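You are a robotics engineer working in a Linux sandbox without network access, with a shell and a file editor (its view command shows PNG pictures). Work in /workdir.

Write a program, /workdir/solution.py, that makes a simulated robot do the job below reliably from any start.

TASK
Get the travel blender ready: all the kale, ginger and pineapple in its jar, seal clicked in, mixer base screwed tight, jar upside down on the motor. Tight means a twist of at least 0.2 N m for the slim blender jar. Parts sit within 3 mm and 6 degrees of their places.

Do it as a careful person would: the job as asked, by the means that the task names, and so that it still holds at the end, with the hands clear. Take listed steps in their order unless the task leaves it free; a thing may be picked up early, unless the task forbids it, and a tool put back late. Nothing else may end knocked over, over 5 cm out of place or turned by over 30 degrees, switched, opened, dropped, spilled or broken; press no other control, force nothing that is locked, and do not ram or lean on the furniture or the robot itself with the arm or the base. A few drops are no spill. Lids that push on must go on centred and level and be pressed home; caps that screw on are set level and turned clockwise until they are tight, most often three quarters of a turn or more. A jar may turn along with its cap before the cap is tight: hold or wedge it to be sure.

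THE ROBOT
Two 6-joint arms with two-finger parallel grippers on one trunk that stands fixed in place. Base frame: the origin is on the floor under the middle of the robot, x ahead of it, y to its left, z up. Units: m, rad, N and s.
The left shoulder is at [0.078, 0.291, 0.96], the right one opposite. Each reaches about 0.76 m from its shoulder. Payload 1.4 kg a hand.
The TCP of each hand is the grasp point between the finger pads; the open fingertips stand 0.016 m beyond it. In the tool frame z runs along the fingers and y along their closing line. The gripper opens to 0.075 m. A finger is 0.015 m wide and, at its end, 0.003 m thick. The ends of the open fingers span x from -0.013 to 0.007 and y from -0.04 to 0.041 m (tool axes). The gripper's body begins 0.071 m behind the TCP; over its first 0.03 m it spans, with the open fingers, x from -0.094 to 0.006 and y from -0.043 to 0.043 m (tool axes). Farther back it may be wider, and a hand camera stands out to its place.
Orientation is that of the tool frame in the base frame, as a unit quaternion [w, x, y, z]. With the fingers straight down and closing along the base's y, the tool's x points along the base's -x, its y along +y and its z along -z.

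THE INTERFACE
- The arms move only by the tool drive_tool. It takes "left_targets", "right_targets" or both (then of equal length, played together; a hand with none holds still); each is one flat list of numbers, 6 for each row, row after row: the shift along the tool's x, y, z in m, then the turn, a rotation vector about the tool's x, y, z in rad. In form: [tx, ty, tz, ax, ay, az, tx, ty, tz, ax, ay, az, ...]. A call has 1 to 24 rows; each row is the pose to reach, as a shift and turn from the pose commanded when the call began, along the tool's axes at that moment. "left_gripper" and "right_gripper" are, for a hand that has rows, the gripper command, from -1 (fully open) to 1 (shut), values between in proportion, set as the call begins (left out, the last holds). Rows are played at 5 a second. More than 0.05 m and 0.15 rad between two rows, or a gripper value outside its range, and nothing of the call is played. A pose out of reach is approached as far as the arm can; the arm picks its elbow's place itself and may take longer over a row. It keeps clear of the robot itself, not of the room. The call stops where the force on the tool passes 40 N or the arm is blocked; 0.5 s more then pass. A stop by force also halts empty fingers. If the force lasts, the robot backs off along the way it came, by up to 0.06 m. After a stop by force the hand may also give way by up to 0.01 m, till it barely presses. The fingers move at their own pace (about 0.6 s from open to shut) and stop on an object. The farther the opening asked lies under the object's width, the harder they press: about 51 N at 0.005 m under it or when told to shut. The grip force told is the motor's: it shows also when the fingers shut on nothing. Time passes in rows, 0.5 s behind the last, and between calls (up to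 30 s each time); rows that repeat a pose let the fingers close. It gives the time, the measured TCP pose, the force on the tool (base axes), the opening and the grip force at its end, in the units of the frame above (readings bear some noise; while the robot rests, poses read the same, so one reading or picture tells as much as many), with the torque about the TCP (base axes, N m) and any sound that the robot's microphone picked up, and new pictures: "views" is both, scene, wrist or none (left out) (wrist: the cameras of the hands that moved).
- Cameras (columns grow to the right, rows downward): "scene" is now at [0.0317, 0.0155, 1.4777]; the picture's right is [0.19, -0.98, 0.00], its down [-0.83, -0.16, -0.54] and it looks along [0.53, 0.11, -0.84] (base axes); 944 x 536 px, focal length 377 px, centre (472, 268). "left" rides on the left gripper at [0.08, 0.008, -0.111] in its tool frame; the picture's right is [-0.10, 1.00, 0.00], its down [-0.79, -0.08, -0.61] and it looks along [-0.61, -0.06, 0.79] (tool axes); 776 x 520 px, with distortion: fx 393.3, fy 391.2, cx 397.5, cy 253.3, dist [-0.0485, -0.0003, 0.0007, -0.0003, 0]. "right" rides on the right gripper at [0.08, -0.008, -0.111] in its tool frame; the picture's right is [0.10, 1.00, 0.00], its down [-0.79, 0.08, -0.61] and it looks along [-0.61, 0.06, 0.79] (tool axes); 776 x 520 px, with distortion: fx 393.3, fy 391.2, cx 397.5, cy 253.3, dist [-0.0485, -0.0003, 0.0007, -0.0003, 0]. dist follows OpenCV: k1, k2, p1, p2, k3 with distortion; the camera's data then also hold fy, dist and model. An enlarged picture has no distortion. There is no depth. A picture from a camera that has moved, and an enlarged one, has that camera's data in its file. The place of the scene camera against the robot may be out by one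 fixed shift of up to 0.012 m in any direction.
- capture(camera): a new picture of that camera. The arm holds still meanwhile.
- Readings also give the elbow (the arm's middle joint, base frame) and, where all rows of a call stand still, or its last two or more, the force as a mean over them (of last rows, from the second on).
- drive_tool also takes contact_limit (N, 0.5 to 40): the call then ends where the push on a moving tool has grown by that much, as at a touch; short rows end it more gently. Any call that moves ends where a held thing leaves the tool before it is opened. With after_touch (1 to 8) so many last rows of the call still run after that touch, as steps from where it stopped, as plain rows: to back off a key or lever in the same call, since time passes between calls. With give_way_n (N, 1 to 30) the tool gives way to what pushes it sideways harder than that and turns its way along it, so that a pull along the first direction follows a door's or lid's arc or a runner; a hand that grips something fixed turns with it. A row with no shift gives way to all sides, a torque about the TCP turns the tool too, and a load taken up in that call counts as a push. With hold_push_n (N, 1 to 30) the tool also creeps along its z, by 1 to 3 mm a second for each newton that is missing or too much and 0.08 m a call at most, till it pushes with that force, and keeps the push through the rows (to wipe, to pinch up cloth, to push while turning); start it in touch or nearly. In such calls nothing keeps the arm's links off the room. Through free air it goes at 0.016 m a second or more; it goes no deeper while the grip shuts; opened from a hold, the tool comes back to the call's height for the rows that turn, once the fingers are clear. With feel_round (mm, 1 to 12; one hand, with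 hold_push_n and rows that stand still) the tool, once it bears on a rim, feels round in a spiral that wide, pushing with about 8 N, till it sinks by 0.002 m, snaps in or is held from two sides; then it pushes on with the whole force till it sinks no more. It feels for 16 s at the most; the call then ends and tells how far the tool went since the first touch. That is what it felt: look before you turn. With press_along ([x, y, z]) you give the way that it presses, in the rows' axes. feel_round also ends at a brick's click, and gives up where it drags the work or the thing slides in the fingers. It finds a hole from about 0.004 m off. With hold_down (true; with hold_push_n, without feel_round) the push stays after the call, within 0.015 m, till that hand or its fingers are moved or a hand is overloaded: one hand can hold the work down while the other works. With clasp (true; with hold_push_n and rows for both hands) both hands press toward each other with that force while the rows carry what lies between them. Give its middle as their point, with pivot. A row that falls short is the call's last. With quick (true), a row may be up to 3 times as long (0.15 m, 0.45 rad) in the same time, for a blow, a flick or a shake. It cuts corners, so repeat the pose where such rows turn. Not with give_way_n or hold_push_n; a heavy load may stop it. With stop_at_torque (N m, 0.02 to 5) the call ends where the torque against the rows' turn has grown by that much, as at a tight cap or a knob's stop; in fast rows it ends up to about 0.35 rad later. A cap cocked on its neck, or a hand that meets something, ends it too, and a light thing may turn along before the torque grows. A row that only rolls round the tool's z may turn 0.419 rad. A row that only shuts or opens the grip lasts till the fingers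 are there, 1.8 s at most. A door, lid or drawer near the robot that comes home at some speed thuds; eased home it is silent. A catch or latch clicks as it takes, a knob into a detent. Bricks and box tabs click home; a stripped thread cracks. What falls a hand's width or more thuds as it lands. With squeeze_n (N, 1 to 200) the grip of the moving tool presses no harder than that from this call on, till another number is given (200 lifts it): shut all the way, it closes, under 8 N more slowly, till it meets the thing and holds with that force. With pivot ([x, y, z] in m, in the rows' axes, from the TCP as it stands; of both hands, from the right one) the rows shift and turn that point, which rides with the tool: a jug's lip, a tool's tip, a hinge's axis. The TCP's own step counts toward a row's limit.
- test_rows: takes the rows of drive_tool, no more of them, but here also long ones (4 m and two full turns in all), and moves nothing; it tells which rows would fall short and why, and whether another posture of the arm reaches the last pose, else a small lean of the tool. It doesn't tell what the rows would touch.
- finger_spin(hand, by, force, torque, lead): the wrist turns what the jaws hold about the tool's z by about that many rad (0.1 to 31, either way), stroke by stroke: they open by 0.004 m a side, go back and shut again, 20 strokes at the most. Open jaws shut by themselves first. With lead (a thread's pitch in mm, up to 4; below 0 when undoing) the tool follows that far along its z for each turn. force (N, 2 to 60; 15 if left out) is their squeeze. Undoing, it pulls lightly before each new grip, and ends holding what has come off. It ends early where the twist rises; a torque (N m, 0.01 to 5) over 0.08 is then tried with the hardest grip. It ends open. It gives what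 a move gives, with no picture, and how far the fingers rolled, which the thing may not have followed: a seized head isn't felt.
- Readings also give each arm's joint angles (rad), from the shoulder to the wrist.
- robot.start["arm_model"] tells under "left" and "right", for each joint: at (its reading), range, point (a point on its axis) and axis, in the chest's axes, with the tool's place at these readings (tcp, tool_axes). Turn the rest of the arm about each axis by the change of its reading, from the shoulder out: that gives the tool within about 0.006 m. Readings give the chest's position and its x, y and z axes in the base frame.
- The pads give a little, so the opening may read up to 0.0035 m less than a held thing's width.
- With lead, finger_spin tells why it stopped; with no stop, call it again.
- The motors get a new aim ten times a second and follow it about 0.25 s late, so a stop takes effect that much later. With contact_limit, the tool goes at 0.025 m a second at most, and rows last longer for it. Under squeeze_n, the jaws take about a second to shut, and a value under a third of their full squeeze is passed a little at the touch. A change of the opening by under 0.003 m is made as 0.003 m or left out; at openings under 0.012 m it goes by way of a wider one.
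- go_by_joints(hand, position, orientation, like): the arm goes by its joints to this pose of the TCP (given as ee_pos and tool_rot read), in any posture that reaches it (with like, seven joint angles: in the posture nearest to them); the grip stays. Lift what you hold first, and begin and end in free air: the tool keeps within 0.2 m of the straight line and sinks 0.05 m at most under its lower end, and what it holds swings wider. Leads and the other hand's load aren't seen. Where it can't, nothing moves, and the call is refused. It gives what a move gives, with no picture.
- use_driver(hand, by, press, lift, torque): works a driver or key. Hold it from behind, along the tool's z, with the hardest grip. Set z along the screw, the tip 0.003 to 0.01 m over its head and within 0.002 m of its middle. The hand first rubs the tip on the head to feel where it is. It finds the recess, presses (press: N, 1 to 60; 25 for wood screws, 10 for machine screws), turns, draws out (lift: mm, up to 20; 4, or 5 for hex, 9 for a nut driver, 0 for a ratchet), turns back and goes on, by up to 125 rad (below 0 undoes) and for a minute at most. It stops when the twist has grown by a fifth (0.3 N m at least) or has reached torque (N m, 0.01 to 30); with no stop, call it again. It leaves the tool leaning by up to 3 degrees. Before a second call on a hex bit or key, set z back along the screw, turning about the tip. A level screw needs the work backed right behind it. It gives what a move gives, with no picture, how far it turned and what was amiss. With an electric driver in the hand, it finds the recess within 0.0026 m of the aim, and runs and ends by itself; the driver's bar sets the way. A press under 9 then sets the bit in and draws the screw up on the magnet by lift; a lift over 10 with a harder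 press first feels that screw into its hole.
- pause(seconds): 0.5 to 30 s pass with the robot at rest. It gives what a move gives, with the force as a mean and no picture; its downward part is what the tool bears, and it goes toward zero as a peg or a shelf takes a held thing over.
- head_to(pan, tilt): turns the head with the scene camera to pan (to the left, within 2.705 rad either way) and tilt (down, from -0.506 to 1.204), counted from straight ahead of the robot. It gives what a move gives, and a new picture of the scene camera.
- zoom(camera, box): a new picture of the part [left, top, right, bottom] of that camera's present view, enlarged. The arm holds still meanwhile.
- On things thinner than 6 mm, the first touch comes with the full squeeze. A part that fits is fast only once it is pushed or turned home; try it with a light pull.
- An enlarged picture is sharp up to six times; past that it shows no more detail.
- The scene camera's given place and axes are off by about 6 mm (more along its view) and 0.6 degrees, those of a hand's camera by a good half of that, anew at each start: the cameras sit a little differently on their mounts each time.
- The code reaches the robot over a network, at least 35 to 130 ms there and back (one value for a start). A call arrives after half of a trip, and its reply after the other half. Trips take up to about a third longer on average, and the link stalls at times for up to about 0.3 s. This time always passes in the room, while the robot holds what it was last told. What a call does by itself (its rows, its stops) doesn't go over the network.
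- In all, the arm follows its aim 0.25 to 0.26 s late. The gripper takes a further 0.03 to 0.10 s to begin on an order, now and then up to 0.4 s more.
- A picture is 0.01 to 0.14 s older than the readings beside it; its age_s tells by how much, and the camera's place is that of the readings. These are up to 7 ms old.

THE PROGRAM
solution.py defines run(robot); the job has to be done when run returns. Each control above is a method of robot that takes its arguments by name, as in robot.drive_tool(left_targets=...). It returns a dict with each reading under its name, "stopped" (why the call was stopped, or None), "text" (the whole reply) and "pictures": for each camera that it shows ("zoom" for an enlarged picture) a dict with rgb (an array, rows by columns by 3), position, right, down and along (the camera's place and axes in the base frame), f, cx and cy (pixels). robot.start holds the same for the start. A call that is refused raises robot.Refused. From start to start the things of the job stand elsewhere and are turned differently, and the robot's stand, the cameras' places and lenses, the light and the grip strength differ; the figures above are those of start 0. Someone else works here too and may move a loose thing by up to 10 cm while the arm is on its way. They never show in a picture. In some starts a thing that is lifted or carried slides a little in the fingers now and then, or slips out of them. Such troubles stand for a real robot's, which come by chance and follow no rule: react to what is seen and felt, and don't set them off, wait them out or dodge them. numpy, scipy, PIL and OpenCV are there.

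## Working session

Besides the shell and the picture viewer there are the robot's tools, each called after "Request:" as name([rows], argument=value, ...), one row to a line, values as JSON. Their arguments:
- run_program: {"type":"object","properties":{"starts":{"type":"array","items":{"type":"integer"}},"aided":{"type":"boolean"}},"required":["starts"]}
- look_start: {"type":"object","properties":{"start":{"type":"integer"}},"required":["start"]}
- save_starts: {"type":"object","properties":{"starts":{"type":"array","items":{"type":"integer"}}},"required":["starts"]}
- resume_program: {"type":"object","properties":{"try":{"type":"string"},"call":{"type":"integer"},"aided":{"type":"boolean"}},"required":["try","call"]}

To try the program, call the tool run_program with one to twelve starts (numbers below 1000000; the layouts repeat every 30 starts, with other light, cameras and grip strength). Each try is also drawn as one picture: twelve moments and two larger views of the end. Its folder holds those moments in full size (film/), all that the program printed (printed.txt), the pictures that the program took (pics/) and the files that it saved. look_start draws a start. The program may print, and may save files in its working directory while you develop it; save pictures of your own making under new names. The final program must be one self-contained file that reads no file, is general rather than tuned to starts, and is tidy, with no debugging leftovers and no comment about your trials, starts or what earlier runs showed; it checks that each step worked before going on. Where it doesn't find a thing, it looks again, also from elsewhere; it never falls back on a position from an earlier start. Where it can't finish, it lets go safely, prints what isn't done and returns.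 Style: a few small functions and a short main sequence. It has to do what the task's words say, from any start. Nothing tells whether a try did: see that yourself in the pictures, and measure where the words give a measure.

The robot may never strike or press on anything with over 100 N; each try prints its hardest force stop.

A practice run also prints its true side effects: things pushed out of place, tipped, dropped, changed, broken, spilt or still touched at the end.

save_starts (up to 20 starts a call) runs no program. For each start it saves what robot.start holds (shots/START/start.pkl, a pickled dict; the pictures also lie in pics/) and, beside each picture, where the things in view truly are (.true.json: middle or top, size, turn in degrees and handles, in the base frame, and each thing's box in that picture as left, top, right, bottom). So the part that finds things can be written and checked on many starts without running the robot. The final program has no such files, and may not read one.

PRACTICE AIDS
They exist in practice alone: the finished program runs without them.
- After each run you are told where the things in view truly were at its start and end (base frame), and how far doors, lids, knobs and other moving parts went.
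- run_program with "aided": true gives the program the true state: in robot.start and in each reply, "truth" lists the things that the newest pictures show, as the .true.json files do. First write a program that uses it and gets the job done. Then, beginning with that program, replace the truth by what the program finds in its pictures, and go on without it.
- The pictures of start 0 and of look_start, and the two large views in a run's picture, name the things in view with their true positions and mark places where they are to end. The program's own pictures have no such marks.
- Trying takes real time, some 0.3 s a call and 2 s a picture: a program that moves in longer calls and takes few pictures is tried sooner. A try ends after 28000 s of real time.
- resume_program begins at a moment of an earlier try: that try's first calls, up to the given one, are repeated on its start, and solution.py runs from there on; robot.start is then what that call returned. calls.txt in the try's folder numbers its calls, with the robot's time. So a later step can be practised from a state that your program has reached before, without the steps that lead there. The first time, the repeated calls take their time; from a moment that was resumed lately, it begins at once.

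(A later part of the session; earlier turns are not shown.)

```bash
cd /workdir/dev; cat p9_steps.py
```

```text
# ---------------------------------------------------------------- the food

BASE_HOLD = shift(z=0.008)
ON_JAR = upside_down(BLENDER_H)
STEADYING = ANY_TURN, *GRIPS["blender"][:3]
STROKE = 1.6


def best_drop(rig, hand):
    """The pose of the tool that holds a piece just over the jar's mouth."""
    def rate(heading, slant, height):
        G = shift(*rig.the("jar").at) @ hold("kale", heading, slant, JAR_H + height, 0)[0]
        return rig.comfort(hand, [G, LIFT @ G], GRIPS["kale"].opening) * (1.2 - 15 * height - 0.15 * slant), G

    return choose(rate, ANY_TURN, (0, 0.9), (0.012, 0.022))


def screwing(rig, spots, limit, holder, turn, *way):
    """The comfort of screwing at the spots, the grasps that hold the jar and the poses at which the other hand's strokes begin."""
    H, liking = hold("blender", *way)
    holds, firsts = shift(*spots.T) @ H, shift(*spots.T) @ spin(turn) @ ON_JAR @ BASE_HOLD
    strokes = [firsts @ spin(angle) for angle in np.linspace(0, STROKE, 4)] + [LIFT @ firsts, LIFT @ firsts @ spin(STROKE)]
    ignore = [*rig.all("jar", "blender", "base", *FOOD), *rig.held.values()]
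    limit = np.minimum(np.minimum(limit, np.sign(liking)), rig.ease(OTHER[holder], strokes))
    comfort = rig.comfort(holder, [holds, holds @ BACK], FULL_OPENING, ignore, limit=limit)
    return rig.comfort(OTHER[holder], strokes, FULL_OPENING, ignore, rig.calibration.joints(holder, holds)[0], comfort), holds, firsts


def best_screwing(rig, jar):
    return either_hand(partial(screwing, rig, jar.at, float(jar.upright)), ANY_TURN, *STEADYING)


def bring_jar(rig, jar, away_from=()):
    """Stands the jar where both hands can work at it."""
    def rate(holder, x, y, *rest):
        spots, limit = footing(rig, jar, x, y)
        limit = np.min([limit] + [norm(spots - other.at) / 0.2 - 0.4 for other in away_from], 0)
        return screwing(rig, spots, limit, holder, *rest)[0], spots

    relocate(rig, jar, insist(either_hand(rate, *WORK_AREA, ANY_TURN, *STEADYING), "stand the jar")[1])
    survey(rig)


def next_piece(rig):
    """A piece of food that is easy to take or else the easiest, with the grasp and the hand for it."""
    choices = []
    for hand, piece in sorted(product(SIDE, rig.all(*FOOD)), key=lambda pair: norm(pair[1].at - [0.1, 0.3 * SIDE[pair[0]], TABLE])):
        choices.append((*best_grasp(rig, hand, piece), hand, piece))
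        if choices[-1][0] > 0.8:
            break
    return max(choices, key=lambda choice: choice[0])


def put_in(rig, G, hand, piece):
    """Drops a piece of food into the jar."""
    jar = rig.the("jar")
    (drop,) = insist(best_drop(rig, hand), "reach over the jar")
    rig.expected[piece.kind] = len(rig.all(piece.kind))
    take(rig, hand, piece, G)
    try:
        rig.travel(hand, LIFT @ drop)
        drop = confirm(rig, hand, jar) @ drop
        rig.move(hand, drop, 0.6, within=0.0012)
        let_go(rig, hand, inv(drop) @ LIFT @ drop)
    finally:
        let_go_over_jar = not rig.holds(hand) and norm((rig.tool(hand) - drop)[:2, 3]) < 0.06
        rig.expected[piece.kind] -= int(let_go_over_jar)


def look_for_strays(rig):
    """Looks round the jar for pieces that missed it, and keeps those that a hand can get at."""
    spots = rig.room.surface(rig.room.spots())
    for _, view in zip(range(2), viewpoints(rig)):
        for kind, count in FOOD.items():
            sight(rig, view, kind, count, spots[norm(spots - rig.the("jar").at) < 0.2])
    for piece in rig.all(*FOOD):
        if max(best_grasp(rig, hand, piece)[0] for hand in SIDE) <= 0:
            print(f"Something like {piece.kind} lies out of reach beside the jar.")
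            rig.things.remove(piece)


def fill_jar(rig):
    if min(best_screwing(rig, rig.the("jar"))[0], *(best_drop(rig, hand)[0] for hand in SIDE)) < 0.4:
        bring_jar(rig, rig.the("jar"))
    for _ in range(12):
        if not rig.all(*FOOD):
            look_for_strays(rig)
        if not rig.all(*FOOD):
            return
        score, G, hand, piece = next_piece(rig)
        if score > 0:
            put_in(rig, G, hand, piece)
        elif norm(piece.at - rig.the("jar").at) < 0.15:
            bring_jar(rig, rig.the("jar"), rig.all(*FOOD))
        else:
            rig.doubted.append(piece)
            raise Failed(f"the {piece.kind} is out of reach")
    raise Failed("food is left on the table")

# ---------------------------------------------------------------- the seal


def over_base(at, heading, slant, height, behind=0.0):
    """The pose of the tool with the lowest corners of the fingertips so high over the rim of a base that stands there."""
    return shift(*(at + BASE_H * UP).T) @ spin(heading) @ pose(aim(0, slant), vector(-behind, 0, height)) @ shift(x=-0.005 * (slant > 0), z=-0.016)


def sealing(rig, at, limit, hand, heading, side):
    """How well the hand can sweep over the rim in two directions and press into the bore; and these directions."""
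    across = heading + np.sign(side) * np.pi / 2
    stages = [over_base(at, way, 0, height) for way in (heading, across) for height in (0, 0.04)] + [over_base(at, heading, 0.22, -0.014, 0.007)]
    return rig.comfort(hand, stages, 0.07, rig.all("base"), limit=limit), heading, across


def best_sealing(rig, base):
    return either_hand(partial(sealing, rig, base.at, float(base.upright)), ANY_TURN, (-1, 1))


def bring_base(rig, base):
    """Stands the base where the seal can be pressed in."""
    def rate(hand, x, y, *rest):
        spots, limit = footing(rig, base, x, y)
        return sealing(rig, spots, limit, hand, *rest)[0], spots

    relocate(rig, base, insist(either_hand(rate, *WORK_AREA, ANY_TURN, (-1, 1)), "stand the base")[1])
    survey(rig)


def lay_seal(rig):
    """Takes the ring by its wall and lets it go on the rim of the base."""
    ring, base = rig.the("ring"), rig.the("base")

    def rate(hand, turn, heading, slant, height, roll):
        (H, liking), (settled, _) = hold("ring", heading, slant, height, roll), hold("ring", heading, slant, height, roll * 1e-6)
        here, there = ring.T @ H, shift(*base.at) @ shift(z=BASE_H + 0.0025) @ spin(turn) @ settled
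        return rig.comfort(hand, [here, here @ BACK, there, LIFT @ there], GRIPS["ring"].opening, [ring, base, *rig.all("rest")]) * liking, here, there

    hand, here, there = insist(either_hand(rate, ANY_TURN, *ways_to_hold(ring)), "move the ring")
    grasp(rig, hand, ring, here)
    rig.expected["ring"] = 0
    there = shift(z=rig.tool(hand)[2, 3] - here[2, 3]) @ there
    rig.move(hand, rig.tool(hand) @ shift(z=-0.04), 0.6)
    rig.travel(hand, LIFT @ there)
    confirm(rig, hand, base)
    check_hold(rig, hand)
    G = shift(*(base.at - (there @ ring.T)[:3, 3])[:2]) @ there
    rig.move(hand, shift(z=0.006) @ G, 0.5, within=0.001)
    rig.move(hand, G, 0.4, within=0.001)
    rig.held[hand] = None
    rig.grip(hand, 0.014)
    rig.move(hand, LIFT @ G, 0.5)


def sweep_rim(rig, hand, base, heading):
    """Shuts the fingers just over the rim, so that a ring that hangs on it drops in."""
    rig.move(hand, over_base(base.at, heading, 0, 0.02), opening=0.072)
    for height in np.arange(-0.0025, 0.008, 0.0015):
        rig.move(hand, over_base(base.at, heading, 0, height), 0.5, within=0.0008)
        passed = rig.grip(hand, 0.049, 5) < 0.056
        rig.grip(hand, 0.068)
        if passed:
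            break
    rig.move(hand, over_base(base.at, heading, 0, 0.025))


def press_seal(rig):
    """Centres the ring and presses it down the bore, with a fingertip on either side, till it clicks."""
    base = rig.the("base")
    hand, heading, across = insist(best_sealing(rig, base), "press the seal in")
    park(rig, OTHER[hand])
    rig.travel(hand, over_base(base.at, across, 0, 0.04))
    confirm(rig, hand, base)
    if not shows_ring(look(rig, hand), base):
        rig.expected["ring"] = 1
        raise Failed("the ring is not on the base")
    sweep_rim(rig, hand, base, across)
    sweep_rim(rig, hand, base, heading)
    rig.move(hand, over_base(base.at, heading, 0.22, 0.03, 0.007), opening=0.041)
    confirm(rig, hand, base)
    rig.move(hand, over_base(base.at, heading, 0.22, 0.002, 0.007), 0.5, within=0.0007)
    for force in (10, 16, 22):
        if "snap" not in rig.heard:
            rig.press(hand, force)
    rig.grip(hand, 0.0378)
    rig.move(hand, over_base(base.at, heading, 0.22, 0.04, 0.007), 0.5)


def fit_seal(rig):
    if "snap" not in rig.heard:
        if best_sealing(rig, rig.the("base"))[0] < 0.4:
            bring_base(rig, rig.the("base"))
        if rig.all("ring"):
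            lay_seal(rig)
        press_seal(rig)
    if "snap" not in rig.heard:
        raise Failed("the seal did not click")

# ---------------------------------------------------------------- the base and the motor


def seat(rig, hand, goal, depth):
    """Lowers a held thing into a socket of that depth, to the goal but for a turn. From the rim it lifts, looks and tries again."""
    thing = rig.held[hand]
    for miss in range(4):
        check_hold(rig, hand)
        G = shift(*RANDOM.normal(0, 0.001 * miss, 2)) @ goal @ spin(bearing((inv(goal) @ rig.carried(hand).T)[:3, 0])) @ inv(thing.T)
        rig.move(hand, shift(z=depth + 0.008) @ G, 0.5, within=0.0008)
        rig.press(hand, 5)
        short = rig.tool(hand)[2, 3] - G[2, 3]
        print("seat", (rig.tool(hand)[:3, 3] - G[:3, 3]) * 1000)
        if short < 0.6 * depth:
            return
        thing.T = inv(rig.tool(hand)) @ shift(z=depth - short) @ rig.carried(hand).T
        rig.move(hand, shift(z=0.015) @ rig.tool(hand), 0.5)
    raise Failed(f"the {thing.kind} did not go home")


def is_tight(rig, hand):
    """Twists on in small steps, till both wrists feel twice the twist that is asked for."""
    for _ in range(3):
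        reply = rig.rows(hand, spin([0.05] * 3))
        print("twist", reply[hand + "_wrist_torque"], reply[OTHER[hand] + "_wrist_torque"])
        if min(reply[hand + "_wrist_torque"][2], -reply[OTHER[hand] + "_wrist_torque"][2]) > 0.45:
            return True
    return False


def stroke(rig, hand, axis=np.eye(4), **options):
    """Turns the base clockwise as far as the wrist goes, and lets go of it. It is tight if it resists right from a fresh grip."""
    before = rig.tool(hand)
    q = rig.calibration.joints(hand, before @ axis @ spin(np.linspace(0, STROKE, 21)[1:]) @ inv(axis))[0]
    stopped = rig.rows(hand, inv(chain(hand, rig.q(hand))[-1]) @ chain(hand, q)[-1], stop_at_torque=0.35, **options)["stopped"]
    print("stroke", -offset(rig.tool(hand), before)[2], stopped)
    tight = stopped and abs(offset(rig.tool(hand), before)[2]) < STROKE / 2 and is_tight(rig, hand)
    rig.grip(hand, FULL_OPENING)
    rig.move(hand, shift(z=0.032) @ rig.tool(hand))
    return tight


def set_base_on(rig, hand):
    """Sets the base level on the jar that the other hand holds, and starts its thread. From then on the two are one thing."""
    base, jar = rig.held[hand], rig.held[OTHER[hand]]
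    seat(rig, hand, shift(*rig.carried(OTHER[hand]).at) @ ON_JAR, 0.012)
    rig.held = {hand: None, OTHER[hand]: Thing("blender", jar.T)}
    rig.expected = {"motor": 1, "blender": 1}
    rig.upset.add("blender")
    stroke(rig, hand, base.T, hold_push_n=4)


def screw_base(rig):
    """One hand holds the jar on the table while the other turns the base, stroke by stroke."""
    if best_screwing(rig, rig.the("jar", "blender"))[0] < 0.2:
        bring_jar(rig, rig.the("jar", "blender"))
    for base in rig.all("base"):
        if base.lies:
            bring_base(rig, base)
    jar = rig.the("jar", "blender")
    spot, (holder, steady, first) = jar.at, insist(best_screwing(rig, jar), "screw the base on")
    turner = OTHER[holder]
    if rig.all("base"):
        fetch(rig, turner, rig.the("base"), BASE_HOLD)
    grasp(rig, holder, jar, steady)
    G = shift(*(rig.carried(holder).at - spot)[:2]) @ first
    rig.travel(turner, shift(z=0.045) @ G)
    if rig.held[turner]:
        set_base_on(rig, turner)
    for _ in range(10):
        G = shift(*(rig.carried(holder).at - spot)[:2]) @ first
        rig.move(turner, shift(z=0.03) @ G, within=0.002, opening=FULL_OPENING)
        rig.move(turner, G, 0.6, within=0.0015)
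        rig.grip(turner, 0, GRIPS["base"].squeeze)
        if stroke(rig, turner):
            park(rig, turner)
            return leave(rig, holder)
    raise Failed("the base did not come tight")


def mount(rig):
    """Hands the jar over so that it is held by its foot, and lowers its base into the motor."""
    blender, motor = rig.the("blender"), rig.the("motor")
    goal = shift(*motor.at) @ shift(z=MOTOR_H - WELL_DEPTH) @ ON_JAR

    def rate(hand, heading, slant):
        H = pose(aim(heading, slant - np.pi), vector(0, 0, 0.022)) @ shift(z=-0.002)
        G = goal @ H
        return rig.comfort(hand, [G, G @ BACK, shift(z=0.06) @ G], FULL_OPENING, [blender]) * (1 - 0.2 * abs(slant - 0.4)), G, H

    hand, G, new_hold = insist(either_hand(rate, ANY_TURN, (0, 1.2)), "reach over the motor")
    fetch(rig, hand, blender, new_hold)
    rig.travel(hand, shift(z=0.06) @ G)
    goal = confirm(rig, hand, motor) @ goal
    seat(rig, hand, goal, WELL_DEPTH)
    let_go(rig, hand)
    rig.things.append(Thing("blender", goal))
    park(rig)
    if not measure([close_up(rig, rig.the("blender"))], rig.the("blender"))[0]:
        raise Failed("the jar does not stand on the motor")

# ---------------------------------------------------------------- the job


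def attempt(rig, step):
    """Does a step, beginning anew with free hands and a fresh look whenever something goes wrong."""
    for _ in range(8):
        try:
            if step is not calibrate:
                free_hands(rig)
                survey(rig)
            step(rig)
            return True
        except Failed as failure:
            print(f"Trying again, since {failure}.")
    return False


def run(robot):
    rig = Rig(robot)
    steps = [(calibrate, "finding the table"), (fill_jar, "filling the jar"), (fit_seal, "clicking the seal in"),
             (screw_base, "screwing the base tight"), (mount, "setting the jar on the motor")]
    while steps and attempt(rig, steps[0][0]):
        steps.pop(0)
    if steps:
        print("Not done: " + ", ".join(name for _, name in steps) + ".")
        if rig.room:
            with suppress(Failed):
                free_hands(rig)
```

```bash
cd /workdir/dev; cat p1_geometry.py p2_views.py p3_outlines.py
```

```text
"""Gets the travel blender ready: food in the jar, seal clicked in, base screwed on, jar on the motor.

The head camera maps the grain of the table. Every picture of a hand camera is matched to that map,
which calibrates both arms and all three cameras; the things are then measured by their outlines.
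"""
from collections import namedtuple
from contextlib import suppress
from functools import partial
from itertools import product

import cv2
import numpy as np
from scipy.ndimage import uniform_filter1d
from scipy.spatial.transform import Rotation

# ---------------------------------------------------------------- geometry and the arms' kinematics

UP = np.array([0.0, 0.0, 1.0])
SIDE = {"left": 1.0, "right": -1.0}
OTHER = {"left": "right", "right": "left"}
UPPER_ARM, FOREARM, FOREARM_BEND, WRIST_LINK = 0.264, 0.2522, 0.2402, 0.0739
WRIST_IN_TOOL = np.array([-0.0441, 0.0, -0.1663])
LOW = np.array([-2.583, -1.536, 0.035, -1.536, 0.035, -2.059])
HIGH = np.array([3.019, 2.059, 3.054, 1.536, 3.107, 2.059])
PARK = np.array([0.0, -0.9, 2.0, 0.2, np.pi / 2, 0.0])
FULL_OPENING = 0.075
RANDOM = np.random.default_rng(0)


class Failed(Exception):
    """A step did not work."""


def norm(v):
    return np.linalg.norm(v, axis=-1)


def unit(v):
    return v / norm(v)[..., None]


def vector(x, y, z):
    return np.stack(np.broadcast_arrays(x, y, z), -1).astype(float)


def rot(v):
    v = np.array(v, float)
    return Rotation.from_rotvec(v.reshape(-1, 3)).as_matrix().reshape(v.shape[:-1] + (3, 3))


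def rotvec(R):
    return Rotation.from_matrix(R.reshape(-1, 3, 3).copy()).as_rotvec().reshape(R.shape[:-2] + (3,))


def pose(R=np.eye(3), p=(0, 0, 0)):
    T = np.zeros(np.broadcast_shapes(R.shape[:-2], np.shape(p)[:-1]) + (4, 4))
    T[..., :3, :3], T[..., :3, 3], T[..., 3, 3] = R, p, 1
    return T


def shift(x=0.0, y=0.0, z=0.0):
    return pose(p=vector(x, y, z))


def twist(x, about=np.zeros(3)):
    """The pose that turns by x[:3] about a point and shifts by x[3:]."""
    R = rot(x[..., :3])
    return pose(R, about - R @ about + x[..., 3:])


def spin(angle):
    return pose(rot(vector(0, 0, angle)))


def nudge(T, x):
    """T turned about its own origin by x[:3] and shifted by x[3:], both in the base's axes."""
    return pose(rot(x[..., :3]) @ T[..., :3, :3], T[..., :3, 3] + x[..., 3:])


def offset(A, B):
    """The nudge that takes B to A."""
    return np.concatenate([rotvec(A[..., :3, :3] @ np.swapaxes(B[..., :3, :3], -1, -2)), A[..., :3, 3] - B[..., :3, 3]], -1)


def bearing(v):
    return np.arctan2(v[..., 1], v[..., 0])


def apply(T, points):
    return np.asarray(points) @ np.swapaxes(T[..., :3, :3], -1, -2) + (T[:3, 3] if T.ndim == 2 else T[..., None, :3, 3])


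inv = np.linalg.inv


def upside_down(height):
    return pose(rot([np.pi, 0, 0]), [0, 0, height])


def aim(heading, slant, roll=0.0):
    """Tool axes with the fingers `slant` from straight down toward `heading`, rolled about themselves."""
    return rot(vector(0, 0, heading)) @ rot(vector(0, np.pi - slant, 0)) @ rot(vector(0, 0, roll))


def between(A, B, count):
    """`count` evenly spaced poses on the straight way from A to B, ending with B."""
    return nudge(A, np.linspace(0, offset(B, A), count + 1)[1:])


def chain(hand, q):
    """The poses of the upper arm, the forearm, the wrist link and the tool at the joint angles q."""
    s, q = SIDE[hand], np.moveaxis(q, -1, 0)
    upper = pose(rot(vector(0, 0, -s * q[0])), [0.06, 0.3 * s, 0.96]) @ pose(rot(vector(0, q[1], 0)), [0.02, 0, 0])
    fore = upper @ pose(rot(vector(0, q[2] - FOREARM_BEND, 0)), [0, 0, UPPER_ARM])
    wrist = fore @ pose(rot(vector(0, q[3] + FOREARM_BEND, 0)), [0, 0, FOREARM])
    swing = rot(vector(s * (np.pi / 2 - q[4]), 0, 0)) @ rot(vector(0, 0, -s * q[5]))
    return upper, fore, wrist, wrist @ pose(swing, [0, 0, WRIST_LINK]) @ pose(p=-WRIST_IN_TOOL)


def joints(hand, T):
    """The joint angles for tool poses, and the elbow's margin to full stretch (below 0: out of reach)."""
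    s = SIDE[hand]
    wrist = T[..., :3, 3] + T[..., :3, :3] @ WRIST_IN_TOOL - [0.06, 0.3 * s, 0.96]
    heading = bearing(wrist)
    R = rot(vector(0, 0, -heading)) @ T[..., :3, :3]
    pitch = (np.arctan2(R[..., 0, 2], R[..., 2, 2]) + 1) % (2 * np.pi) - 1
    swing = np.arcsin(np.clip(R[..., 1, 2], -1, 1))
    roll = np.arctan2(R[..., 1, 0], R[..., 1, 1])
    x = norm(wrist[..., :2]) - 0.02 - WRIST_LINK * np.sin(pitch)
    z = wrist[..., 2] - WRIST_LINK * np.cos(pitch)
    cosine = (x * x + z * z - UPPER_ARM ** 2 - FOREARM ** 2) / (2 * UPPER_ARM * FOREARM)
    bend = np.arccos(np.clip(cosine, -1, 1))
    lift = np.arctan2(x, z) - np.arctan2(FOREARM * np.sin(bend), UPPER_ARM + FOREARM * np.cos(bend))
    elbow = bend + FOREARM_BEND
    return np.stack([-s * heading, lift, elbow, pitch - lift - elbow, np.pi / 2 + s * swing, -s * roll], -1), 2 * (0.985 - cosine)

# ---------------------------------------------------------------- pictures

TABLE = 0.74


def blur(image, sigma):
    return cv2.GaussianBlur(image.astype(np.float32), (0, 0), sigma)


def grow(mask, radius):
    """The mask widened by so many pixels, or narrowed if the radius is below 0."""
    disc = cv2.getStructuringElement(cv2.MORPH_ELLIPSE, (2 * abs(radius) + 1,) * 2)
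    return (cv2.dilate if radius > 0 else cv2.erode)(mask.astype(np.uint8), disc) > 0


def grid(low, high, step, z=TABLE):
    """Points that fill a level rectangle; rows run along x and columns along y."""
    return vector(np.arange(low[0], high[0], step)[:, None], np.arange(low[1], high[1], step), z)


def camera_pose(picture):
    return pose(rot(rotvec(np.transpose([picture[axis] for axis in ("right", "down", "along")]))), picture["position"])


def stitch(pictures):
    """One picture of the whole table from the head camera's picture and enlarged parts of it."""
    f, centre = pictures[-1]["f"], pictures[-1]["f"] * np.array([1.05, 0.5])
    rgb = np.zeros((*np.int32(2 * centre[::-1]), 3), np.uint8)
    for part in pictures:
        k = f / part["f"]
        move = np.c_[k * np.eye(2), centre - 0.5 - k * (np.array([part["cx"], part["cy"]]) - 0.5)]
        cv2.warpAffine(part["rgb"], move, rgb.shape[1::-1], rgb, borderMode=cv2.BORDER_TRANSPARENT)
    return {"rgb": rgb, "f": f, "cx": centre[0], "cy": centre[1]}


def ramp(x, low, high):
    return np.clip((x - low) / (high - low), 0, 1)


def wood_colour(tint, typical):
    """The commonest tint near the typical one."""
    for radius in (0.2, 0.12, 0.08):
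        typical = np.median(np.r_[tint[norm((tint - typical) * [1, 1.6]) < radius], [typical] * 300], 0)
    return typical


# Maps that make a material stand out, from log brightness and from yellowness and redness beside the table's wood.
MAPS = {
    "light": lambda light, yellow, red: light,
    "edge": lambda light, yellow, red: light / 0.12,
    "tan edge": lambda light, yellow, red: np.where(grow((abs(yellow) > 0.3) | (abs(red) > 0.17), 2), np.nan, light / 0.15),
    "tan": lambda light, yellow, red: np.where(grow((abs(yellow) > 0.3) | (abs(red) > 0.17), 2), np.nan, yellow / 0.06),
    "dark": lambda light, yellow, red: -light / 0.4,
    "haze": lambda light, yellow, red: np.where(grow((abs(yellow) > 0.33) | (abs(red) > 0.22), 1), np.nan, -yellow / 0.07),
    "shade": lambda light, yellow, red: np.where(grow((yellow > -0.25) | (abs(red + 0.25) > 0.15) | (light < 4.1), 1), np.nan, -light / 0.1),
    "wood": lambda light, yellow, red: grow((abs(blur(yellow, 1.5)) < 0.16) & (abs(blur(red, 1.5)) < 0.08), -2),
    "grey": lambda light, yellow, red: ramp(yellow, -0.15, -0.35) * ramp(red, -0.45, -0.38),
    "green": lambda light, yellow, red: 2 * ramp(red, -0.05, -0.3) * ramp(yellow, -0.45, -0.3),
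    "yellow": lambda light, yellow, red: 2 * ramp(yellow, 0.05, 0.35) * ramp(red, 0.2, 0.08),
    "teal": lambda light, yellow, red: 2 * ramp(red, -0.03, -0.35) * ramp(yellow, -0.1, -0.3),
    "orange": lambda light, yellow, red: 2 * ramp(red, 0.12, 0.45) * ramp(yellow, 0.0, 0.15),
}


class View:
    """A picture with its lens and the camera's pose."""

    def __init__(self, picture, T, wood=(0.54, 0.28)):
        self.T, self.rgb, self.maps = T, picture["rgb"], {}
        self.f = np.float32([picture["f"], picture.get("fy", picture["f"])])
        self.centre = np.float32([picture["cx"], picture["cy"]]) - 0.5
        self.dist = np.float32(picture.get("dist", np.zeros(5)))
        r, g, b = cv2.split(blur(self.rgb, 0.7) + 6)
        yellow, red = np.log(r * g / b ** 2) / 2, np.log(r / g)
        self.wood = wood_colour(np.c_[yellow[::4, ::4].ravel(), red[::4, ::4].ravel()], wood).tolist()
        self.channels = np.log((r + g + b) / 3), yellow - self.wood[0], red - self.wood[1]

    def map(self, name):
        if name not in self.maps:
            self.maps = dict(list(self.maps.items())[-2:], **{name: np.asarray(MAPS[name](*self.channels), np.float32)})
        return self.maps[name]

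    def project(self, points, T=None):
        into = np.float32(inv(self.T if T is None else T))
        x, y, z = (into[:3, :3] @ np.float32(points).reshape(-1, 3).T + into[:3, 3:]).reshape(3, *points.shape[:-1])
        x, y = x / np.maximum(z, 1e-4), y / np.maximum(z, 1e-4)
        if self.dist.any():
            k1, k2, p1, p2, _ = self.dist
            r2 = np.minimum(x * x + y * y, 3)
            k = 1 + k1 * r2 + k2 * r2 * r2 + 2 * p1 * y + 2 * p2 * x
            x, y = k * x + p2 * r2, k * y + p1 * r2
        return np.stack([x * self.f[0] + self.centre[0], y * self.f[1] + self.centre[1]], -1)

    def sample(self, name, points, T=None, outside=0.0):
        """A map's values where a two-dimensional array of points shows."""
        return cv2.remap(self.map(name), self.project(points, T).clip(-9, 9999), None, cv2.INTER_LINEAR, borderValue=outside)
# ---------------------------------------------------------------- finding things by their outlines


def lathe(*profile):
    """Points on circles about z, each given as radius and height."""
    angles = np.linspace(0, 2 * np.pi, 48, endpoint=False)
    return np.concatenate([vector(r * np.cos(angles), r * np.sin(angles), z) for r, z in profile])


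def block(x, y, z, rounding=0.0005, at=(0, 0, 0)):
    """Points on a box with rounded edges that stands on the given point."""
    ways = unit(np.mgrid[-5:6:2, -5:6:2, -5:6:2].reshape(3, -1).T)
    return np.sign(ways) * (vector(x, y, z) / 2 - rounding) + ways * rounding + [0, 0, z / 2] + at


BITE, BOARD, REST, RAIL = 0.023, 0.012, 0.015, 0.011
RING_R, RING_HOLE, RING_H = 0.0266, 0.0209, 0.004
BASE_R, BASE_H, BASE_FLOOR = 0.03, 0.036, 0.018
JAR_R, JAR_H, NECK_R, NECK_H = 0.03, 0.155, 0.0265, 0.018
MOTOR_R, MOTOR_H, WELL_DEPTH = 0.048, 0.102, 0.02
BLENDER_H = JAR_H + BASE_FLOOR + RING_H
JAR = lathe((JAR_R - 0.002, 0), (JAR_R, 0.003), (JAR_R, JAR_H - NECK_H), (NECK_R, JAR_H))

# Each thing is a list of convex parts: points on it, the map in which it stands out, and its weight (below 0: a hole).
SHAPES = {
    "kale": [(block(0.024, 0.024, 0.024, 0.009), "green", 1)],
    "ginger": [(block(0.022, 0.021, 0.022, 0.009), name, weight) for name, weight in (("tan edge", 1), ("tan", 0.5))],
    "pineapple": [(block(BITE, BITE, BITE, 0.0025), "yellow", 1)],
    "ring": [(lathe((RING_R, 0), (RING_R, RING_H)), "orange", 1), (lathe((RING_HOLE - 0.001, RING_H / 2)), "orange", -0.5)],
    "base": [(lathe((BASE_R - 0.0015, 0), (BASE_R - 0.0005, BASE_H)), "teal", 1)],
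    "jar": [(JAR * [0.93, 0.93, 1], "haze", 1), (JAR, "edge", 0.7), (lathe((NECK_R, JAR_H)), "haze", 0.3)],
    "blender": [(lathe((BASE_R, BLENDER_H - BASE_H), (BASE_R - 0.001, BLENDER_H - 0.001)), "teal", 1), (JAR, "edge", 0.5)],
    "motor": [(lathe((0.0388, 0.081), (0.0367, MOTOR_H)), "dark", 1), (lathe((MOTOR_R, 0), (MOTOR_R, 0.008), (0.0367, MOTOR_H)), "dark", 0.7)],
    "board": [(np.concatenate([lathe((0.015, 0), (0.015, BOARD)) + (x, y, 0) for x in (-0.1, 0.1) for y in (-0.06, 0.06)]), "edge", 1)],
}
JAR_BEFORE_WALL = SHAPES["jar"] + [(JAR * [0.93, 0.93, 1], "shade", 1)]


def outline(cloud, eye, count):
    """Evenly spread points on the silhouette of a convex cloud, and the outward direction at each."""
    rays = cloud - eye
    axes = np.linalg.svd(rays.mean(0)[None])[2]
    flat = rays @ axes[1:].T / abs(rays @ axes[:1].T)
    hull = cv2.convexHull(flat.astype(np.float32), returnPoints=False)[:, 0]
    hull = np.r_[hull, hull[0]]
    length = np.r_[0, np.cumsum(norm(np.diff(flat[hull], axis=0)))]
    along = np.linspace(0, length[-1], count, endpoint=False)
    points = np.transpose([np.interp(along, length, c) for c in cloud[hull].T])
    out = unit(np.cross(np.diff(cloud[hull], axis=0)[np.searchsorted(length, along, "right") - 1], points - eye))
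    return points, out * np.sign(np.sum(out * (points - cloud.mean(0))))


def contrast(view, shape, T, poses, width=0.0, count=80):
    """How well the picture shows the shape's outline, as it is at T, at each of the poses: from 0 to 1."""
    eye = apply(inv(T), view.T[:3, 3])
    total = 0
    for cloud, name, weight in shape:
        points, out = outline(cloud, eye, count)
        out *= np.maximum(width, 1.8 * norm(points - eye) / view.f[0])[:, None]
        step = np.subtract(*(view.sample(name, apply(poses, points + side * out), outside=np.nan) for side in (-1, 1)))
        step = np.tanh(np.nan_to_num(step))
        if name == "edge":
            step = uniform_filter1d(step, count // 10, mode="wrap")
        total = total + weight * (abs(step) if "edge" in name else step).mean(-1)
    return total / sum(abs(part[2]) for part in shape)


def fit(views, shape, T, spread, frame=None):
    """The score and the pose near T at which the outline suits the views best. The spread is that of turns and shifts in the frame."""
    frame = shift(*apply(T, shape[0][0].mean(0))) if frame is None else frame
    x, scatter, inside = np.zeros(6), np.array(spread, float), inv(frame) @ T
    for _ in range(9):
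        tries = x + scatter * RANDOM.normal(size=(100 * np.count_nonzero(spread), 6))
        poses = frame @ twist(tries) @ inside
        width = 0.6 * apply(poses, shape[0][0].mean(0)[None]).std(0).max()
        scores = np.mean([contrast(view, shape, T, poses, width) for view in views], 0) - 0.002 * norm(tries / np.add(spread, 1e-9)) ** 2
        best = tries[np.argsort(-scores)[:len(tries) // 12]]
        x, scatter = best.mean(0), np.minimum(0.35 * scatter + best.std(0), 0.8 * scatter)
        T = frame @ twist(x) @ inside
    return np.mean([contrast(view, shape, T, T[None]) for view in views]), T


def search(view, kind, spots, count=1, yaws=None, posture=np.eye(4)):
    """The best few places among the spots for a thing, as score and pose, the best first."""
    shape, eye = SHAPES[kind], view.T[:3, 3]
    poses = shift(*spots.T) @ spin(bearing(spots - eye) if yaws is None else RANDOM.uniform(*yaws, len(spots))) @ posture
    middle = poses[norm(spots - spots.mean(0)).argmin()]
    scores = np.concatenate([contrast(view, shape, middle, part, 0.004, 32) for part in np.array_split(poses, len(poses) // 9000 + 1)])
    found = []
    while len(found) < count + 2 and scores.max() > 0.08:
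        best = scores.argmax()
        found.append(fit([view], shape, poses[best], [0, 0, 0 if yaws is None else np.ptp(yaws) / 5, 0.004, 0.004, 0]))
        scores[norm(spots - spots[best]) < 0.02] = 0
    return sorted(found, key=lambda f: -f[0])[:count]
```

```bash
cd /workdir/dev; cat harness.py trial.py lg.sh build.sh sheet.py; cat p4_room.py
```

```text
"""Development harness: logging, checkpoints."""
import sys,os,pickle,time
os.environ['OMP_NUM_THREADS']='1'; os.environ['OPENBLAS_NUM_THREADS']='1'
import lib
from lib import *
cv2.setNumThreads(1)
np.set_printoptions(precision=4,suppress=True,linewidth=200)
class Logged:
    def __init__(s,robot,n=0): s._r=robot; s.n=n; s.start=robot.start; s.Refused=robot.Refused; s.truth={}; s.verbose=False; s.seen={}
    def __getattr__(s,name):
        f=getattr(s._r,name)
        def g(**k):
            r=f(**k); s.n+=1
            for t in r.get('truth',[]): s.truth[t['name']]=t
            if r.get('truth'):
                s.last_truth=r['truth']; s.seen.update({(t['name'],tuple(t['centre'])):t for t in r['truth']})
            if notes(r) or r.get('stopped'): print('  [%d]'%s.n,name,{a:b for a,b in k.items() if 'targets' not in a},'->',r.get('stopped'),notes(r))
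            return r
        return g
def notes(r): return ' | '.join(l for l in r['text'].split('\n') if not l.startswith(('left_','right_','time:','chest','head pan','left joints allow','right joints allow','taken')) and 'of its own' not in l)[:400]
def checkpoint(rig,name,**extra):
    robot=rig.robot; maps=rig.head.maps,rig.head.channels; rig.robot=None; rig.head.maps={}; rig.head.channels=None; rig.state.pop('pictures',None)
    pickle.dump((rig,robot.n,extra),open(name+'.pkl','wb')); rig.robot=robot; rig.head.maps,rig.head.channels=maps
    print('CHECKPOINT',name,'call',robot.n)
def restore(robot,path):
    lib.Rig0=getattr(lib,'Rig0',lib.Rig); rig,n,extra=pickle.load(open(path,'rb')); h=rig.head
    rig.head=View(dict(rgb=h.rgb,f=h.f[0],cx=h.centre[0]+.5,cy=h.centre[1]+.5),h.T)
    rig.heard=getattr(rig,'heard',''); rig.upset=getattr(rig,'upset',set())
    if not hasattr(rig,'expected'): rig.expected={'motor':1,'jar':1,'base':1,'ring':1,**FOOD}; rig.doubted=[]; rig.room=Room(rig.head)
    if robot: rig.robot=Logged(robot,n); rig.state.update(robot.start)
    return rig,extra
def headzoom(rig,P,r):
    w=rig.head; f0=rig.lens['f']; c=np.array([rig.lens['cx'],rig.lens['cy']])
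    X=apply(inv(w.T),np.array(P,float)); u,v=X[:2]/X[2]*f0+c; s=max(f0*r/X[2],536/12)
    p=rig.do('zoom',camera='scene',box=[int(u-s*944/536),int(v-s),int(u+s*944/536),int(v+s)])['pictures']['zoom']
    return View(p,w.T,w.wood)
def spheres_on(rig,v,hands=SIDE):
    im=np.clip(v.rgb*1.6,0,255).astype(np.uint8)
    for h in hands:
        for p,r in zip(*rig.spheres(h,rig.q(h))):
            z=apply(inv(v.T),p)[2]
            if z>0.05: cv2.circle(im,tuple(np.int32(v.project(p).clip(-9999,9999))),int(r*v.f[0]/z),(255,0,255),1)
    return im
def put(name,im): cv2.imwrite(name+'.png',im[...,::-1])
def thing(rig,kind): return [t for t in rig.things if t.kind==kind][0]
def wristzoom(rig,hand,P,r):
    T=rig.calibration.camera(hand,rig.q(hand)); X=apply(inv(T),np.array(P,float)); u,v=X[:2]/X[2]*392+(397,253); s=max(392*r/X[2],44)
    u=np.clip(u,s*1.5,776-s*1.5); v=np.clip(v,s,520-s)
    p=rig.do('zoom',camera=hand,box=[int(u-s*1.49),int(v-s),int(u+s*1.49),int(v+s)])['pictures']['zoom']
    N=chain(hand,rig.q(hand))[-1]@rig.calibration.mounts[hand]
    return View(p,T@inv(N)@camera_pose(p),rig.wood[hand])
SHOTS=[]
def shot(v,label='',gain=1.4,w=520):
    im=v if isinstance(v,np.ndarray) else v.rgb
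    im=cv2.resize(np.clip(im*float(gain),0,255).astype(np.uint8),(w,int(w*im.shape[0]/im.shape[1])),interpolation=cv2.INTER_AREA); im=np.pad(im,((0,max(0,int(w*0.675)-im.shape[0])),(0,0),(0,0)))[:int(w*0.675)]
    cv2.putText(im,'%d %s'%(len(SHOTS),label),(4,16),0,0.55,(255,0,255),2); SHOTS.append(im)
    ims=SHOTS+[0*im]*(-len(SHOTS)%3)
    for k in range(0,len(ims),12): put('sheet%d'%(k//12),np.vstack([np.hstack(ims[i:i+3]) for i in range(k,min(k+12,len(ims)),3)]))
def tell(rig,*names):
    for n in names:
        for k,t in rig.robot.truth.items():
            if n in k: print('    truth',k,t['centre'],t['size'],'yaw',t['yaw'],'tilt',t['tilt'],t['foot_top_z'])
def status(rig,hand,label=''):
    s=rig.state; T=rig.tool(hand)
    print(label,'[%d] t=%.0f'%(rig.robot.n,s['time']),hand,T[:3,3].round(4),'open',s[hand+'_opening'],'ff',s[hand+'_finger_force'],'F',s[hand+'_force'],'M',s[hand+'_wrist_torque'])
def heading_to(hand,p): return bearing(np.array(p)-[0.06,0.3*SIDE[hand],0])
def track(rig,hand,label=''):
    """true blender pose against the model"""
    rig.do('capture',camera='scene'); rig.do('capture',camera=hand); t=rig.robot.truth; a,j=np.array(t['small mixer base']['centre']),np.array(t['slim blender jar']['centre'])
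    b=rig.held[hand]; B=rig.tool(hand)@b.T; ax=unit(j-a); R=rig.tool(hand)[:3,:3]
    print(label,'[%d] t=%.0f'%(rig.robot.n,rig.state['time']),'jar-model in blender frame',(B[:3,:3].T@(j-apply(B,[0,0,BLENDER_H-JAR_H/2]))*1000).round(1),'tool: jar',(apply(inv(rig.tool(hand)),j)*1000).round(1),'axis',(R.T@ax).round(3),'model',b.T[:3,2].round(3),'down',(-R[2]).round(2),'open',rig.opening(hand),rig.state[hand+'_finger_force'])
KEY={'kale':'kale','ginger':'nub','pineapple':'pineapple','ring':'seal','base':'mixer','jar':'jar','motor':'motor','blender':'jar'}
def true_things(rig):
    """all things from the newest scene + wrist pictures"""
    return rig.robot.last_truth
def compare(rig,truth):
    out=[]
    for t in rig.things:
        c=[np.array(u['centre']) for u in truth if KEY.get(t.kind,'?') in u['name']]
        if c: d=min(((t.at+t.height/2*UP-p) for p in c),key=norm); out.append((t.kind,d*1000))
    m=np.median([d for _,d in out],0); print('offset',m.round(1),' '.join('%s(%.0f,%.0f)'%(k[:3],*(d-m)[:2]) for k,d in out))
"""runs lib with tracing; long log in log.txt, crops in sheet*.png, views in views.pkl"""
from harness import *
import harness,data,traceback,builtins,resource
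LOG=[None]; RIG=[None]; DEPTH=[0]
def log(*a):
    if LOG[0] is None: LOG[0]=open('log.txt','w',buffering=1)
    r=RIG[0]; builtins.print('[%3d %3.0fs]'%(r.robot.n,r.state['time']) if r and r.robot else '',' '*DEPTH[0],*a,file=LOG[0])
harness.print=log
def both(*a): log(*a); builtins.print(*a)
lib.print=lambda *a:(both if str(a[0]).startswith(('Not done','Something')) else log)(*a)
def short(a):
    if isinstance(a,Thing): return '%s@%s'%(a.kind,a.at.round(3))
    if isinstance(a,str): return a
    if isinstance(a,np.ndarray) and a.shape==(4,4): return 'T%s z%s'%(a[:3,3].round(3),a[:3,2].round(2))
    return ''
def traced(name,after=None):
    f=getattr(lib,name)
    def g(*a,**k):
        log(name,*filter(None,map(short,a)),k or ''); DEPTH[0]+=1
        try: r=f(*a,**k)
        except Failed as e:
            if not hasattr(e,'told'): e.told=1; both('  !',name,'call',RIG[0].robot.n,e)
            raise
        finally: DEPTH[0]-=1
        if after: after(r,*a)
        return r
    setattr(lib,name,g)
CROPS=[]; VIEWS=[]
def held_error(kind,T):
    return error(kind,T)+(' base '+error('base',T@upside_down(BLENDER_H)) if kind=='blender' else '')
def keep(label,v,kind,T,score=0,extra={}):
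    rig=RIG[0]; im=data.crop(v,kind,T,200); cv2.putText(im,'%d %s %.2f'%(rig.robot.n,label,score),(3,14),0,0.45,(255,0,255),1); CROPS.append(im)
    ims=CROPS+[0*im]*(-len(CROPS)%8)
    for k in range(0,len(ims),40):
        if k+40>=len(CROPS): put('crops%d'%(k//40),np.vstack([np.hstack(ims[i:i+8]) for i in range(k,min(k+40,len(ims)),8)]))
    pickle.dump(dict(label=label,n=rig.robot.n,kind=kind,T=T,png=cv2.imencode('.png',v.rgb)[1],cam=v.T,f=v.f,centre=v.centre,dist=v.dist,wood=v.wood,truth=getattr(rig.robot,'last_truth',None),
                     tools={h:rig.tool(h) for h in SIDE},open={h:rig.opening(h) for h in SIDE},**extra),open('views.pkl','ab'))
FIT=lib.fit; HOLD=[]
def fit(views,shape,T,spread,*a,**k):
    s,T2=FIT(views,shape,T,spread,*a,**k); caller=sys._getframe(1)
    while caller.f_code.co_name.startswith(('<','measure')): caller=caller.f_back
    if caller.f_code.co_name=='check_hold': HOLD[:]=[views]; log('   fit %.2f'%s,(offset(inv(a[0])@T2,inv(a[0])@T)*[57,57,57,1000,1000,1000]).round(1))
    elif caller.f_code.co_name!='search':
        kind=([k for k in SHAPES if SHAPES[k] is shape]+['jar'])[0]; log('fit',kind,'%.2f'%s,'moved',(offset(T2,T)*[57,57,57,1000,1000,1000]).round(1),error(kind,T2))
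        for v in views: keep(caller.f_code.co_name[:7],v,kind,T2,s)
    return s,T2
def error(kind,T):
    rig=RIG[0]; c=[np.array(u['centre']) for u in (getattr(rig.robot,'last_truth',[]) if kind in FOOD else rig.robot.truth.values()) if KEY.get(kind,'?') in u['name']]
    return 'err %s'%((min(((apply(T,[0,0,SIZES['jar' if kind=='blender' else kind][1]/2])-p) for p in c),key=norm))*1000-getattr(rig,'off',0)).round(0) if c else ''
def peek(rig,hand,label):
    """development only: the held thing against the truth"""
    t=rig.held[hand]; p=rig.do('capture',camera=hand)['pictures'][hand]; v=View(p,rig.calibration.camera(hand,rig.q(hand)),rig.wood[hand]); T=rig.tool(hand)@t.T
    keep(label,v,t.kind,T); log('in hand',t.kind,error(t.kind,T),'open',rig.opening(hand),rig.state[hand+'_finger_force'])
def surveyed(r,rig):
    if rig.robot.seen and not hasattr(rig,'off'):
        truth=list(rig.robot.seen.values()); rig.off=np.median([min(((t.at+t.height/2*UP-np.array(u['centre'])) for u in truth if KEY[t.kind] in u['name']),key=norm) for t in rig.things if t.kind in KEY],0)*1000
        checkpoint(rig,'cal',truth=truth)
    log('things',' '.join(short(t) for t in rig.things))
def instrument(peeks=True):
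    lib.fit=fit
    ins=lib.insist
    def insist(c,what): log('plan',what,'%.2f'%c[0]); return ins(c,what)
    lib.insist=insist
    for n in NAMES:
        if hasattr(lib,n): traced(n,AFTER.get(n) if peeks or n=='survey' else None)
    for n in STEPS: traced(n,lambda r,rig,n=n:checkpoint(rig,n))
    def check_neighbours(rig,views,thing,f=lib.check_neighbours):
        log('near',' '.join('%s(%s)'%(o.kind[:3],','.join('%.2f'%(contrast(v,SHAPES[o.kind],o.T,o.T[None],0.003)[0]/SURE[o.kind]) if in_view(rig,v,o) else '-' for v in views)) for o in rig.all(*SURE) if o is not thing))
        return f(rig,views,thing)
    lib.check_neighbours=check_neighbours
    def check_hold(rig,hand,*a,f=lib.check_hold):
        T0=rig.held[hand].T; r=f(rig,hand,*a); t=rig.carried(hand); T0=rig.tool(hand)@T0
        log('  hold moved %.1f'%(r*1000),'before',held_error(t.kind,T0),'after',held_error(t.kind,t.T))
        for v in HOLD[0]: keep('hold',v,t.kind,t.T,extra=dict(T0=T0,hand=hand))
        return r
    lib.check_hold=check_hold
    lg=lib.let_go
    def let_go(rig,hand,*a):
        if peeks and rig.held[hand] and rig.held[hand] not in rig.things: peek(rig,hand,'release')
        return lg(rig,hand,*a)
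    lib.let_go=let_go
NAMES='survey put_down free_hands grasp take leave set_down relocate hand_over bring_jar put_in bring_base lay_seal sweep_rim press_seal offer close_on look_for_strays seat fetch'.split()
STEPS='fill_jar fit_seal screw_base mount'.split()
AFTER=dict(survey=surveyed,take=lambda r,rig,hand,*a:peek(rig,hand,'taken'),hand_over=lambda r,rig,giver,*a:peek(rig,OTHER[giver],'handed'),
           sweep_rim=lambda r,rig,hand,base,*a:(keep('swept',lib.look(rig,hand),'base',base.T),tell(rig,'seal','mixer')),
           lay_seal=lambda r,rig:(keep('laid',lib.close_up(rig,rig.the('base')),'base',rig.the('base').T),tell(rig,'seal','mixer')))
def trial(robot,resume=None,steps=None,peeks=True):
    instrument(peeks); R=lib.Rig
    try:
        if resume:
            RIG[0]=rig=restore(robot,resume)[0]
            for s in steps: lib.attempt(rig,getattr(lib,s)) if isinstance(s,str) else s(rig)
        else:
            def make(robot): RIG[0]=R(robot); return RIG[0]
            lib.Rig=make; R.__qualname__='Rig0'; lib.Rig0=R; lib.run(Logged(robot))
    except Exception as e:
        log(traceback.format_exc()); both('ENDED',repr(e),[f.name for f in traceback.extract_tb(e.__traceback__) if f.name not in('g','trial')])
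    both('cpu %.0f rss %d MB'%(time.process_time(),resource.getrusage(0).ru_maxrss/1000))
#!/bin/bash
# lg.sh run from to : log lines between two call numbers
awk -v a=$2 -v b=${3:-9999} '/^\[/{n=substr($0,2,index($0,"]")); split(n,p," "); c=p[1]+0; if(c>=a&&c<=b) print}' /workdir/runs/$1/log.txt | grep -v "${4:- near }" | sed 's/the commanded pose is now the measured one//g; s/  */ /g; s/stopped in row [0-9]* ([a-z]* hand): [a-z ]*; *$//' | cut -c1-${W:-170}
#!/bin/bash
cd /workdir/dev
for f in p[0-9]_*.py; do cat $f; echo; done | sed -e :a -e '/^\n*$/{$d;N;ba' -e '}' > lib.py
"""sheet.py run:from-to ... -> pics/a.png with the kept views (whole pictures or crops)"""
import sys; from views import *; import data
ims=[];labels=[]; size=int(sys.argv[1]); r=float(sys.argv[2])
for a in sys.argv[3:]:
    run,*rng=a.split(':'); rng=rng or ['0-9999']; want=rng[1:] ; lo,hi=map(int,(rng[0].split('-')*2)[:2])
    for d in views(run):
        if lo<=d['n']<=hi and d['label']!='sight' and (not want or d['kind'] in want or d['label'] in want):
            v=view(d); dist=norm(d['T'][:3,3]-v.T[:3,3])
            ims.append(data.crop(v,d['kind'],d['T'],size,r=v.f[0]*r/dist if r else None)); labels.append('%s %d %s'%(d['run'][9:],d['n'],d['label']))
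data.save('a',ims,min(len(ims),1600//size),labels); print(len(ims))
# ---------------------------------------------------------------- the table and what stands round it

MAP_LOW, MAP_HIGH, MAP_STEP = (0.1, -0.8), (1.0, 0.7), 0.0015


def box(T, low, high, corner=0.0):
    """A box with rounded upright edges, by its corners in the frame T: the way into its own frame, its half size, the rounding."""
    return inv(T @ shift(*np.add(low, high) / 2)), np.subtract(high, low) / 2, corner


def box_distance(points, into, half, corner):
    local = (into[:3, :3] @ points.reshape(-1, 3).T + into[:3, 3:]).reshape(3, *points.shape[:-1])
    x, y, z = abs(local[0]) - half[0] + corner, abs(local[1]) - half[1] + corner, abs(local[2]) - half[2]
    level = np.sqrt(x.clip(0) ** 2 + y.clip(0) ** 2) + np.maximum(x, y).clip(max=0) - corner
    return np.sqrt(level.clip(0) ** 2 + z.clip(0) ** 2) + np.maximum(level, z).clip(max=0)


def largest(mask):
    _, labels, stats, _ = cv2.connectedComponentsWithStats(mask.astype(np.uint8))
    return labels == 1 + np.r_[stats[1:, 4], 0].argmax()


def grain(light, mask, fine, coarse):
    """The pattern of the wood between two scales."""
    mask = mask.astype(np.float32)
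    fine, coarse = (blur(light * mask, s) / (blur(mask, s) + 1e-4) for s in (fine, coarse))
    return np.tanh((fine - coarse) / 0.03) * mask


def plank_direction(points, pattern):
    """The heading across the planks: seen from there the pattern lines up best."""
    headings = np.arange(-1.2, 1.2, 0.004)
    lines = [np.bincount(np.int32((points[:, :2] @ [np.cos(h), np.sin(h)] + 2) / 0.003), pattern) for h in headings]
    return headings[np.argmax([np.sum(line ** 2) for line in lines])]


def find_leaflets(feet, frame):
    """Boxes for the leaning leaflets, from points where paper starts behind wood."""
    boxes, angles = [], np.arange(-0.4, 0.4, 0.01)
    turns = frame @ spin(angles)
    while len(feet) > 40 and len(boxes) < 4:
        depth = np.rint(apply(inv(turns), feet)[..., 0] / 0.006).astype(int)
        votes = np.array([np.bincount(d.clip(0, 299), minlength=300) for d in depth])
        votes[(abs(angles) > 0.06)[:, None] & (votes < 100)] = 0
        k, at = np.unravel_index(votes.argmax(), votes.shape)
        if votes[k, at] < 40:
            break
        ends = np.percentile(apply(inv(turns[k]), feet[depth[k] == at])[:, 1], [2, 98])
        sheet = turns[k] @ shift(at * 0.006) @ pose(rot([0, 0.45, 0]))
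        boxes.append(box(sheet, (-0.003, ends[0] - 0.02, 0), (0.2, ends[1] + 0.02, 0.3)))
        feet = feet[abs(depth[k] - at) > 3]
    return boxes


class Room:
    """The table, the walls, the leaflets, the pack and the chopping board, as the head camera shows them."""

    def __init__(self, view):
        ground = grid(MAP_LOW, MAP_HIGH, MAP_STEP)
        wood = view.sample("wood", ground) > 0.9
        top = largest(grow(grow(wood, -4), 4))
        pattern = grain(view.sample("light", ground), top, 1.5, 8)
        self.frame = shift(z=TABLE) @ spin(plank_direction(ground[top][::3], pattern[top][::3]))
        (self.front, right), (back, _) = np.percentile(apply(inv(self.frame), ground[top])[:, :2], [0.02, 99.98], 0)
        self.table = box(self.frame, (self.front, right, -0.2), (back, 2, 0))
        self.boxes = [box(self.frame, (-2, right - 0.5, -1), (2, right - 0.003, 2)), box(self.frame, (back, -2, -1), (2, 2, 2))]
        inside = box_distance(ground - 0.1 * UP, *self.table) < -0.004
        grey = grow(grow(view.sample("grey", ground) > 0.5, -8), 8)
        before = view.sample("grey", ground - 0.012 * self.frame[:3, 0]) < 0.3
        self.boxes += find_leaflets(ground[grey & ~grow(grey, -1) & before & inside], self.frame)
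        pack = ground[largest(view.sample("yellow", ground + 0.036 * UP) * inside * self.is_open(ground) > 1)]
        if len(pack) > 900:
            (x, y), size, angle = cv2.minAreaRect(pack[:, :2].astype(np.float32))
            half = np.add(size, 0.03) / 2
            self.boxes.append(box(shift(x, y, TABLE) @ spin(np.radians(angle)), (*-half, 0), (*half, 0.038)))
        self.board = self.find_board(view)
        self.wood_round = cv2.distanceTransform(np.uint8(grow(grow(top, 12), -12)), cv2.DIST_L2, 3) * MAP_STEP
        self.ground = self.surface(ground).astype(np.float32)
        self.bare = inside & (abs(box_distance(ground, *self.board)) > 0.012) & self.is_open(ground)

    def is_open(self, points):
        """Whether the points of the table's plane lie on it, clear of what stands there for good."""
        clear = np.min([box_distance(points, *b) for b in self.boxes], 0) > 0.008
        return clear & (box_distance(points - 0.1 * UP, *self.table) < 0)

    def find_board(self, view):
        spots = self.spots(0.003, 0.07)
        yaw = bearing(self.frame[:3, 1])
        _, T = search(view, "board", spots[spots[:, 0] < 0.65], 5, (yaw - 0.2, yaw + 0.2))[0]
        return box(T, (-0.115, -0.075, -0.1), (0.115, 0.075, BOARD), 0.015)

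    def spots(self, step=0.004, margin=0.01):
        """Places where something may stand."""
        points = grid(MAP_LOW, MAP_HIGH, step).reshape(-1, 3)
        return points[self.is_open(points) & (box_distance(points - 0.1 * UP, *self.table) < -margin)]

    def flat_round(self, points):
        """How far bare, level wood reaches round the points."""
        cells = np.clip(np.int32((points[..., :2] - MAP_LOW) / MAP_STEP), 0, np.subtract(self.wood_round.shape, 1))
        points = points * [1, 1, 0] + (TABLE - 0.045) * UP
        edges = abs(box_distance(points, *self.board)), -box_distance(points - 0.055 * UP, *self.table) - 0.02
        return np.min([*edges, self.wood_round[cells[..., 0], cells[..., 1]]], 0)

    def surface(self, points):
        """The points moved down or up onto the table or the board."""
        points = points * [1, 1, 0] + TABLE * UP
        return points + (box_distance(points, *self.board) < 0)[..., None] * BOARD * UP
```

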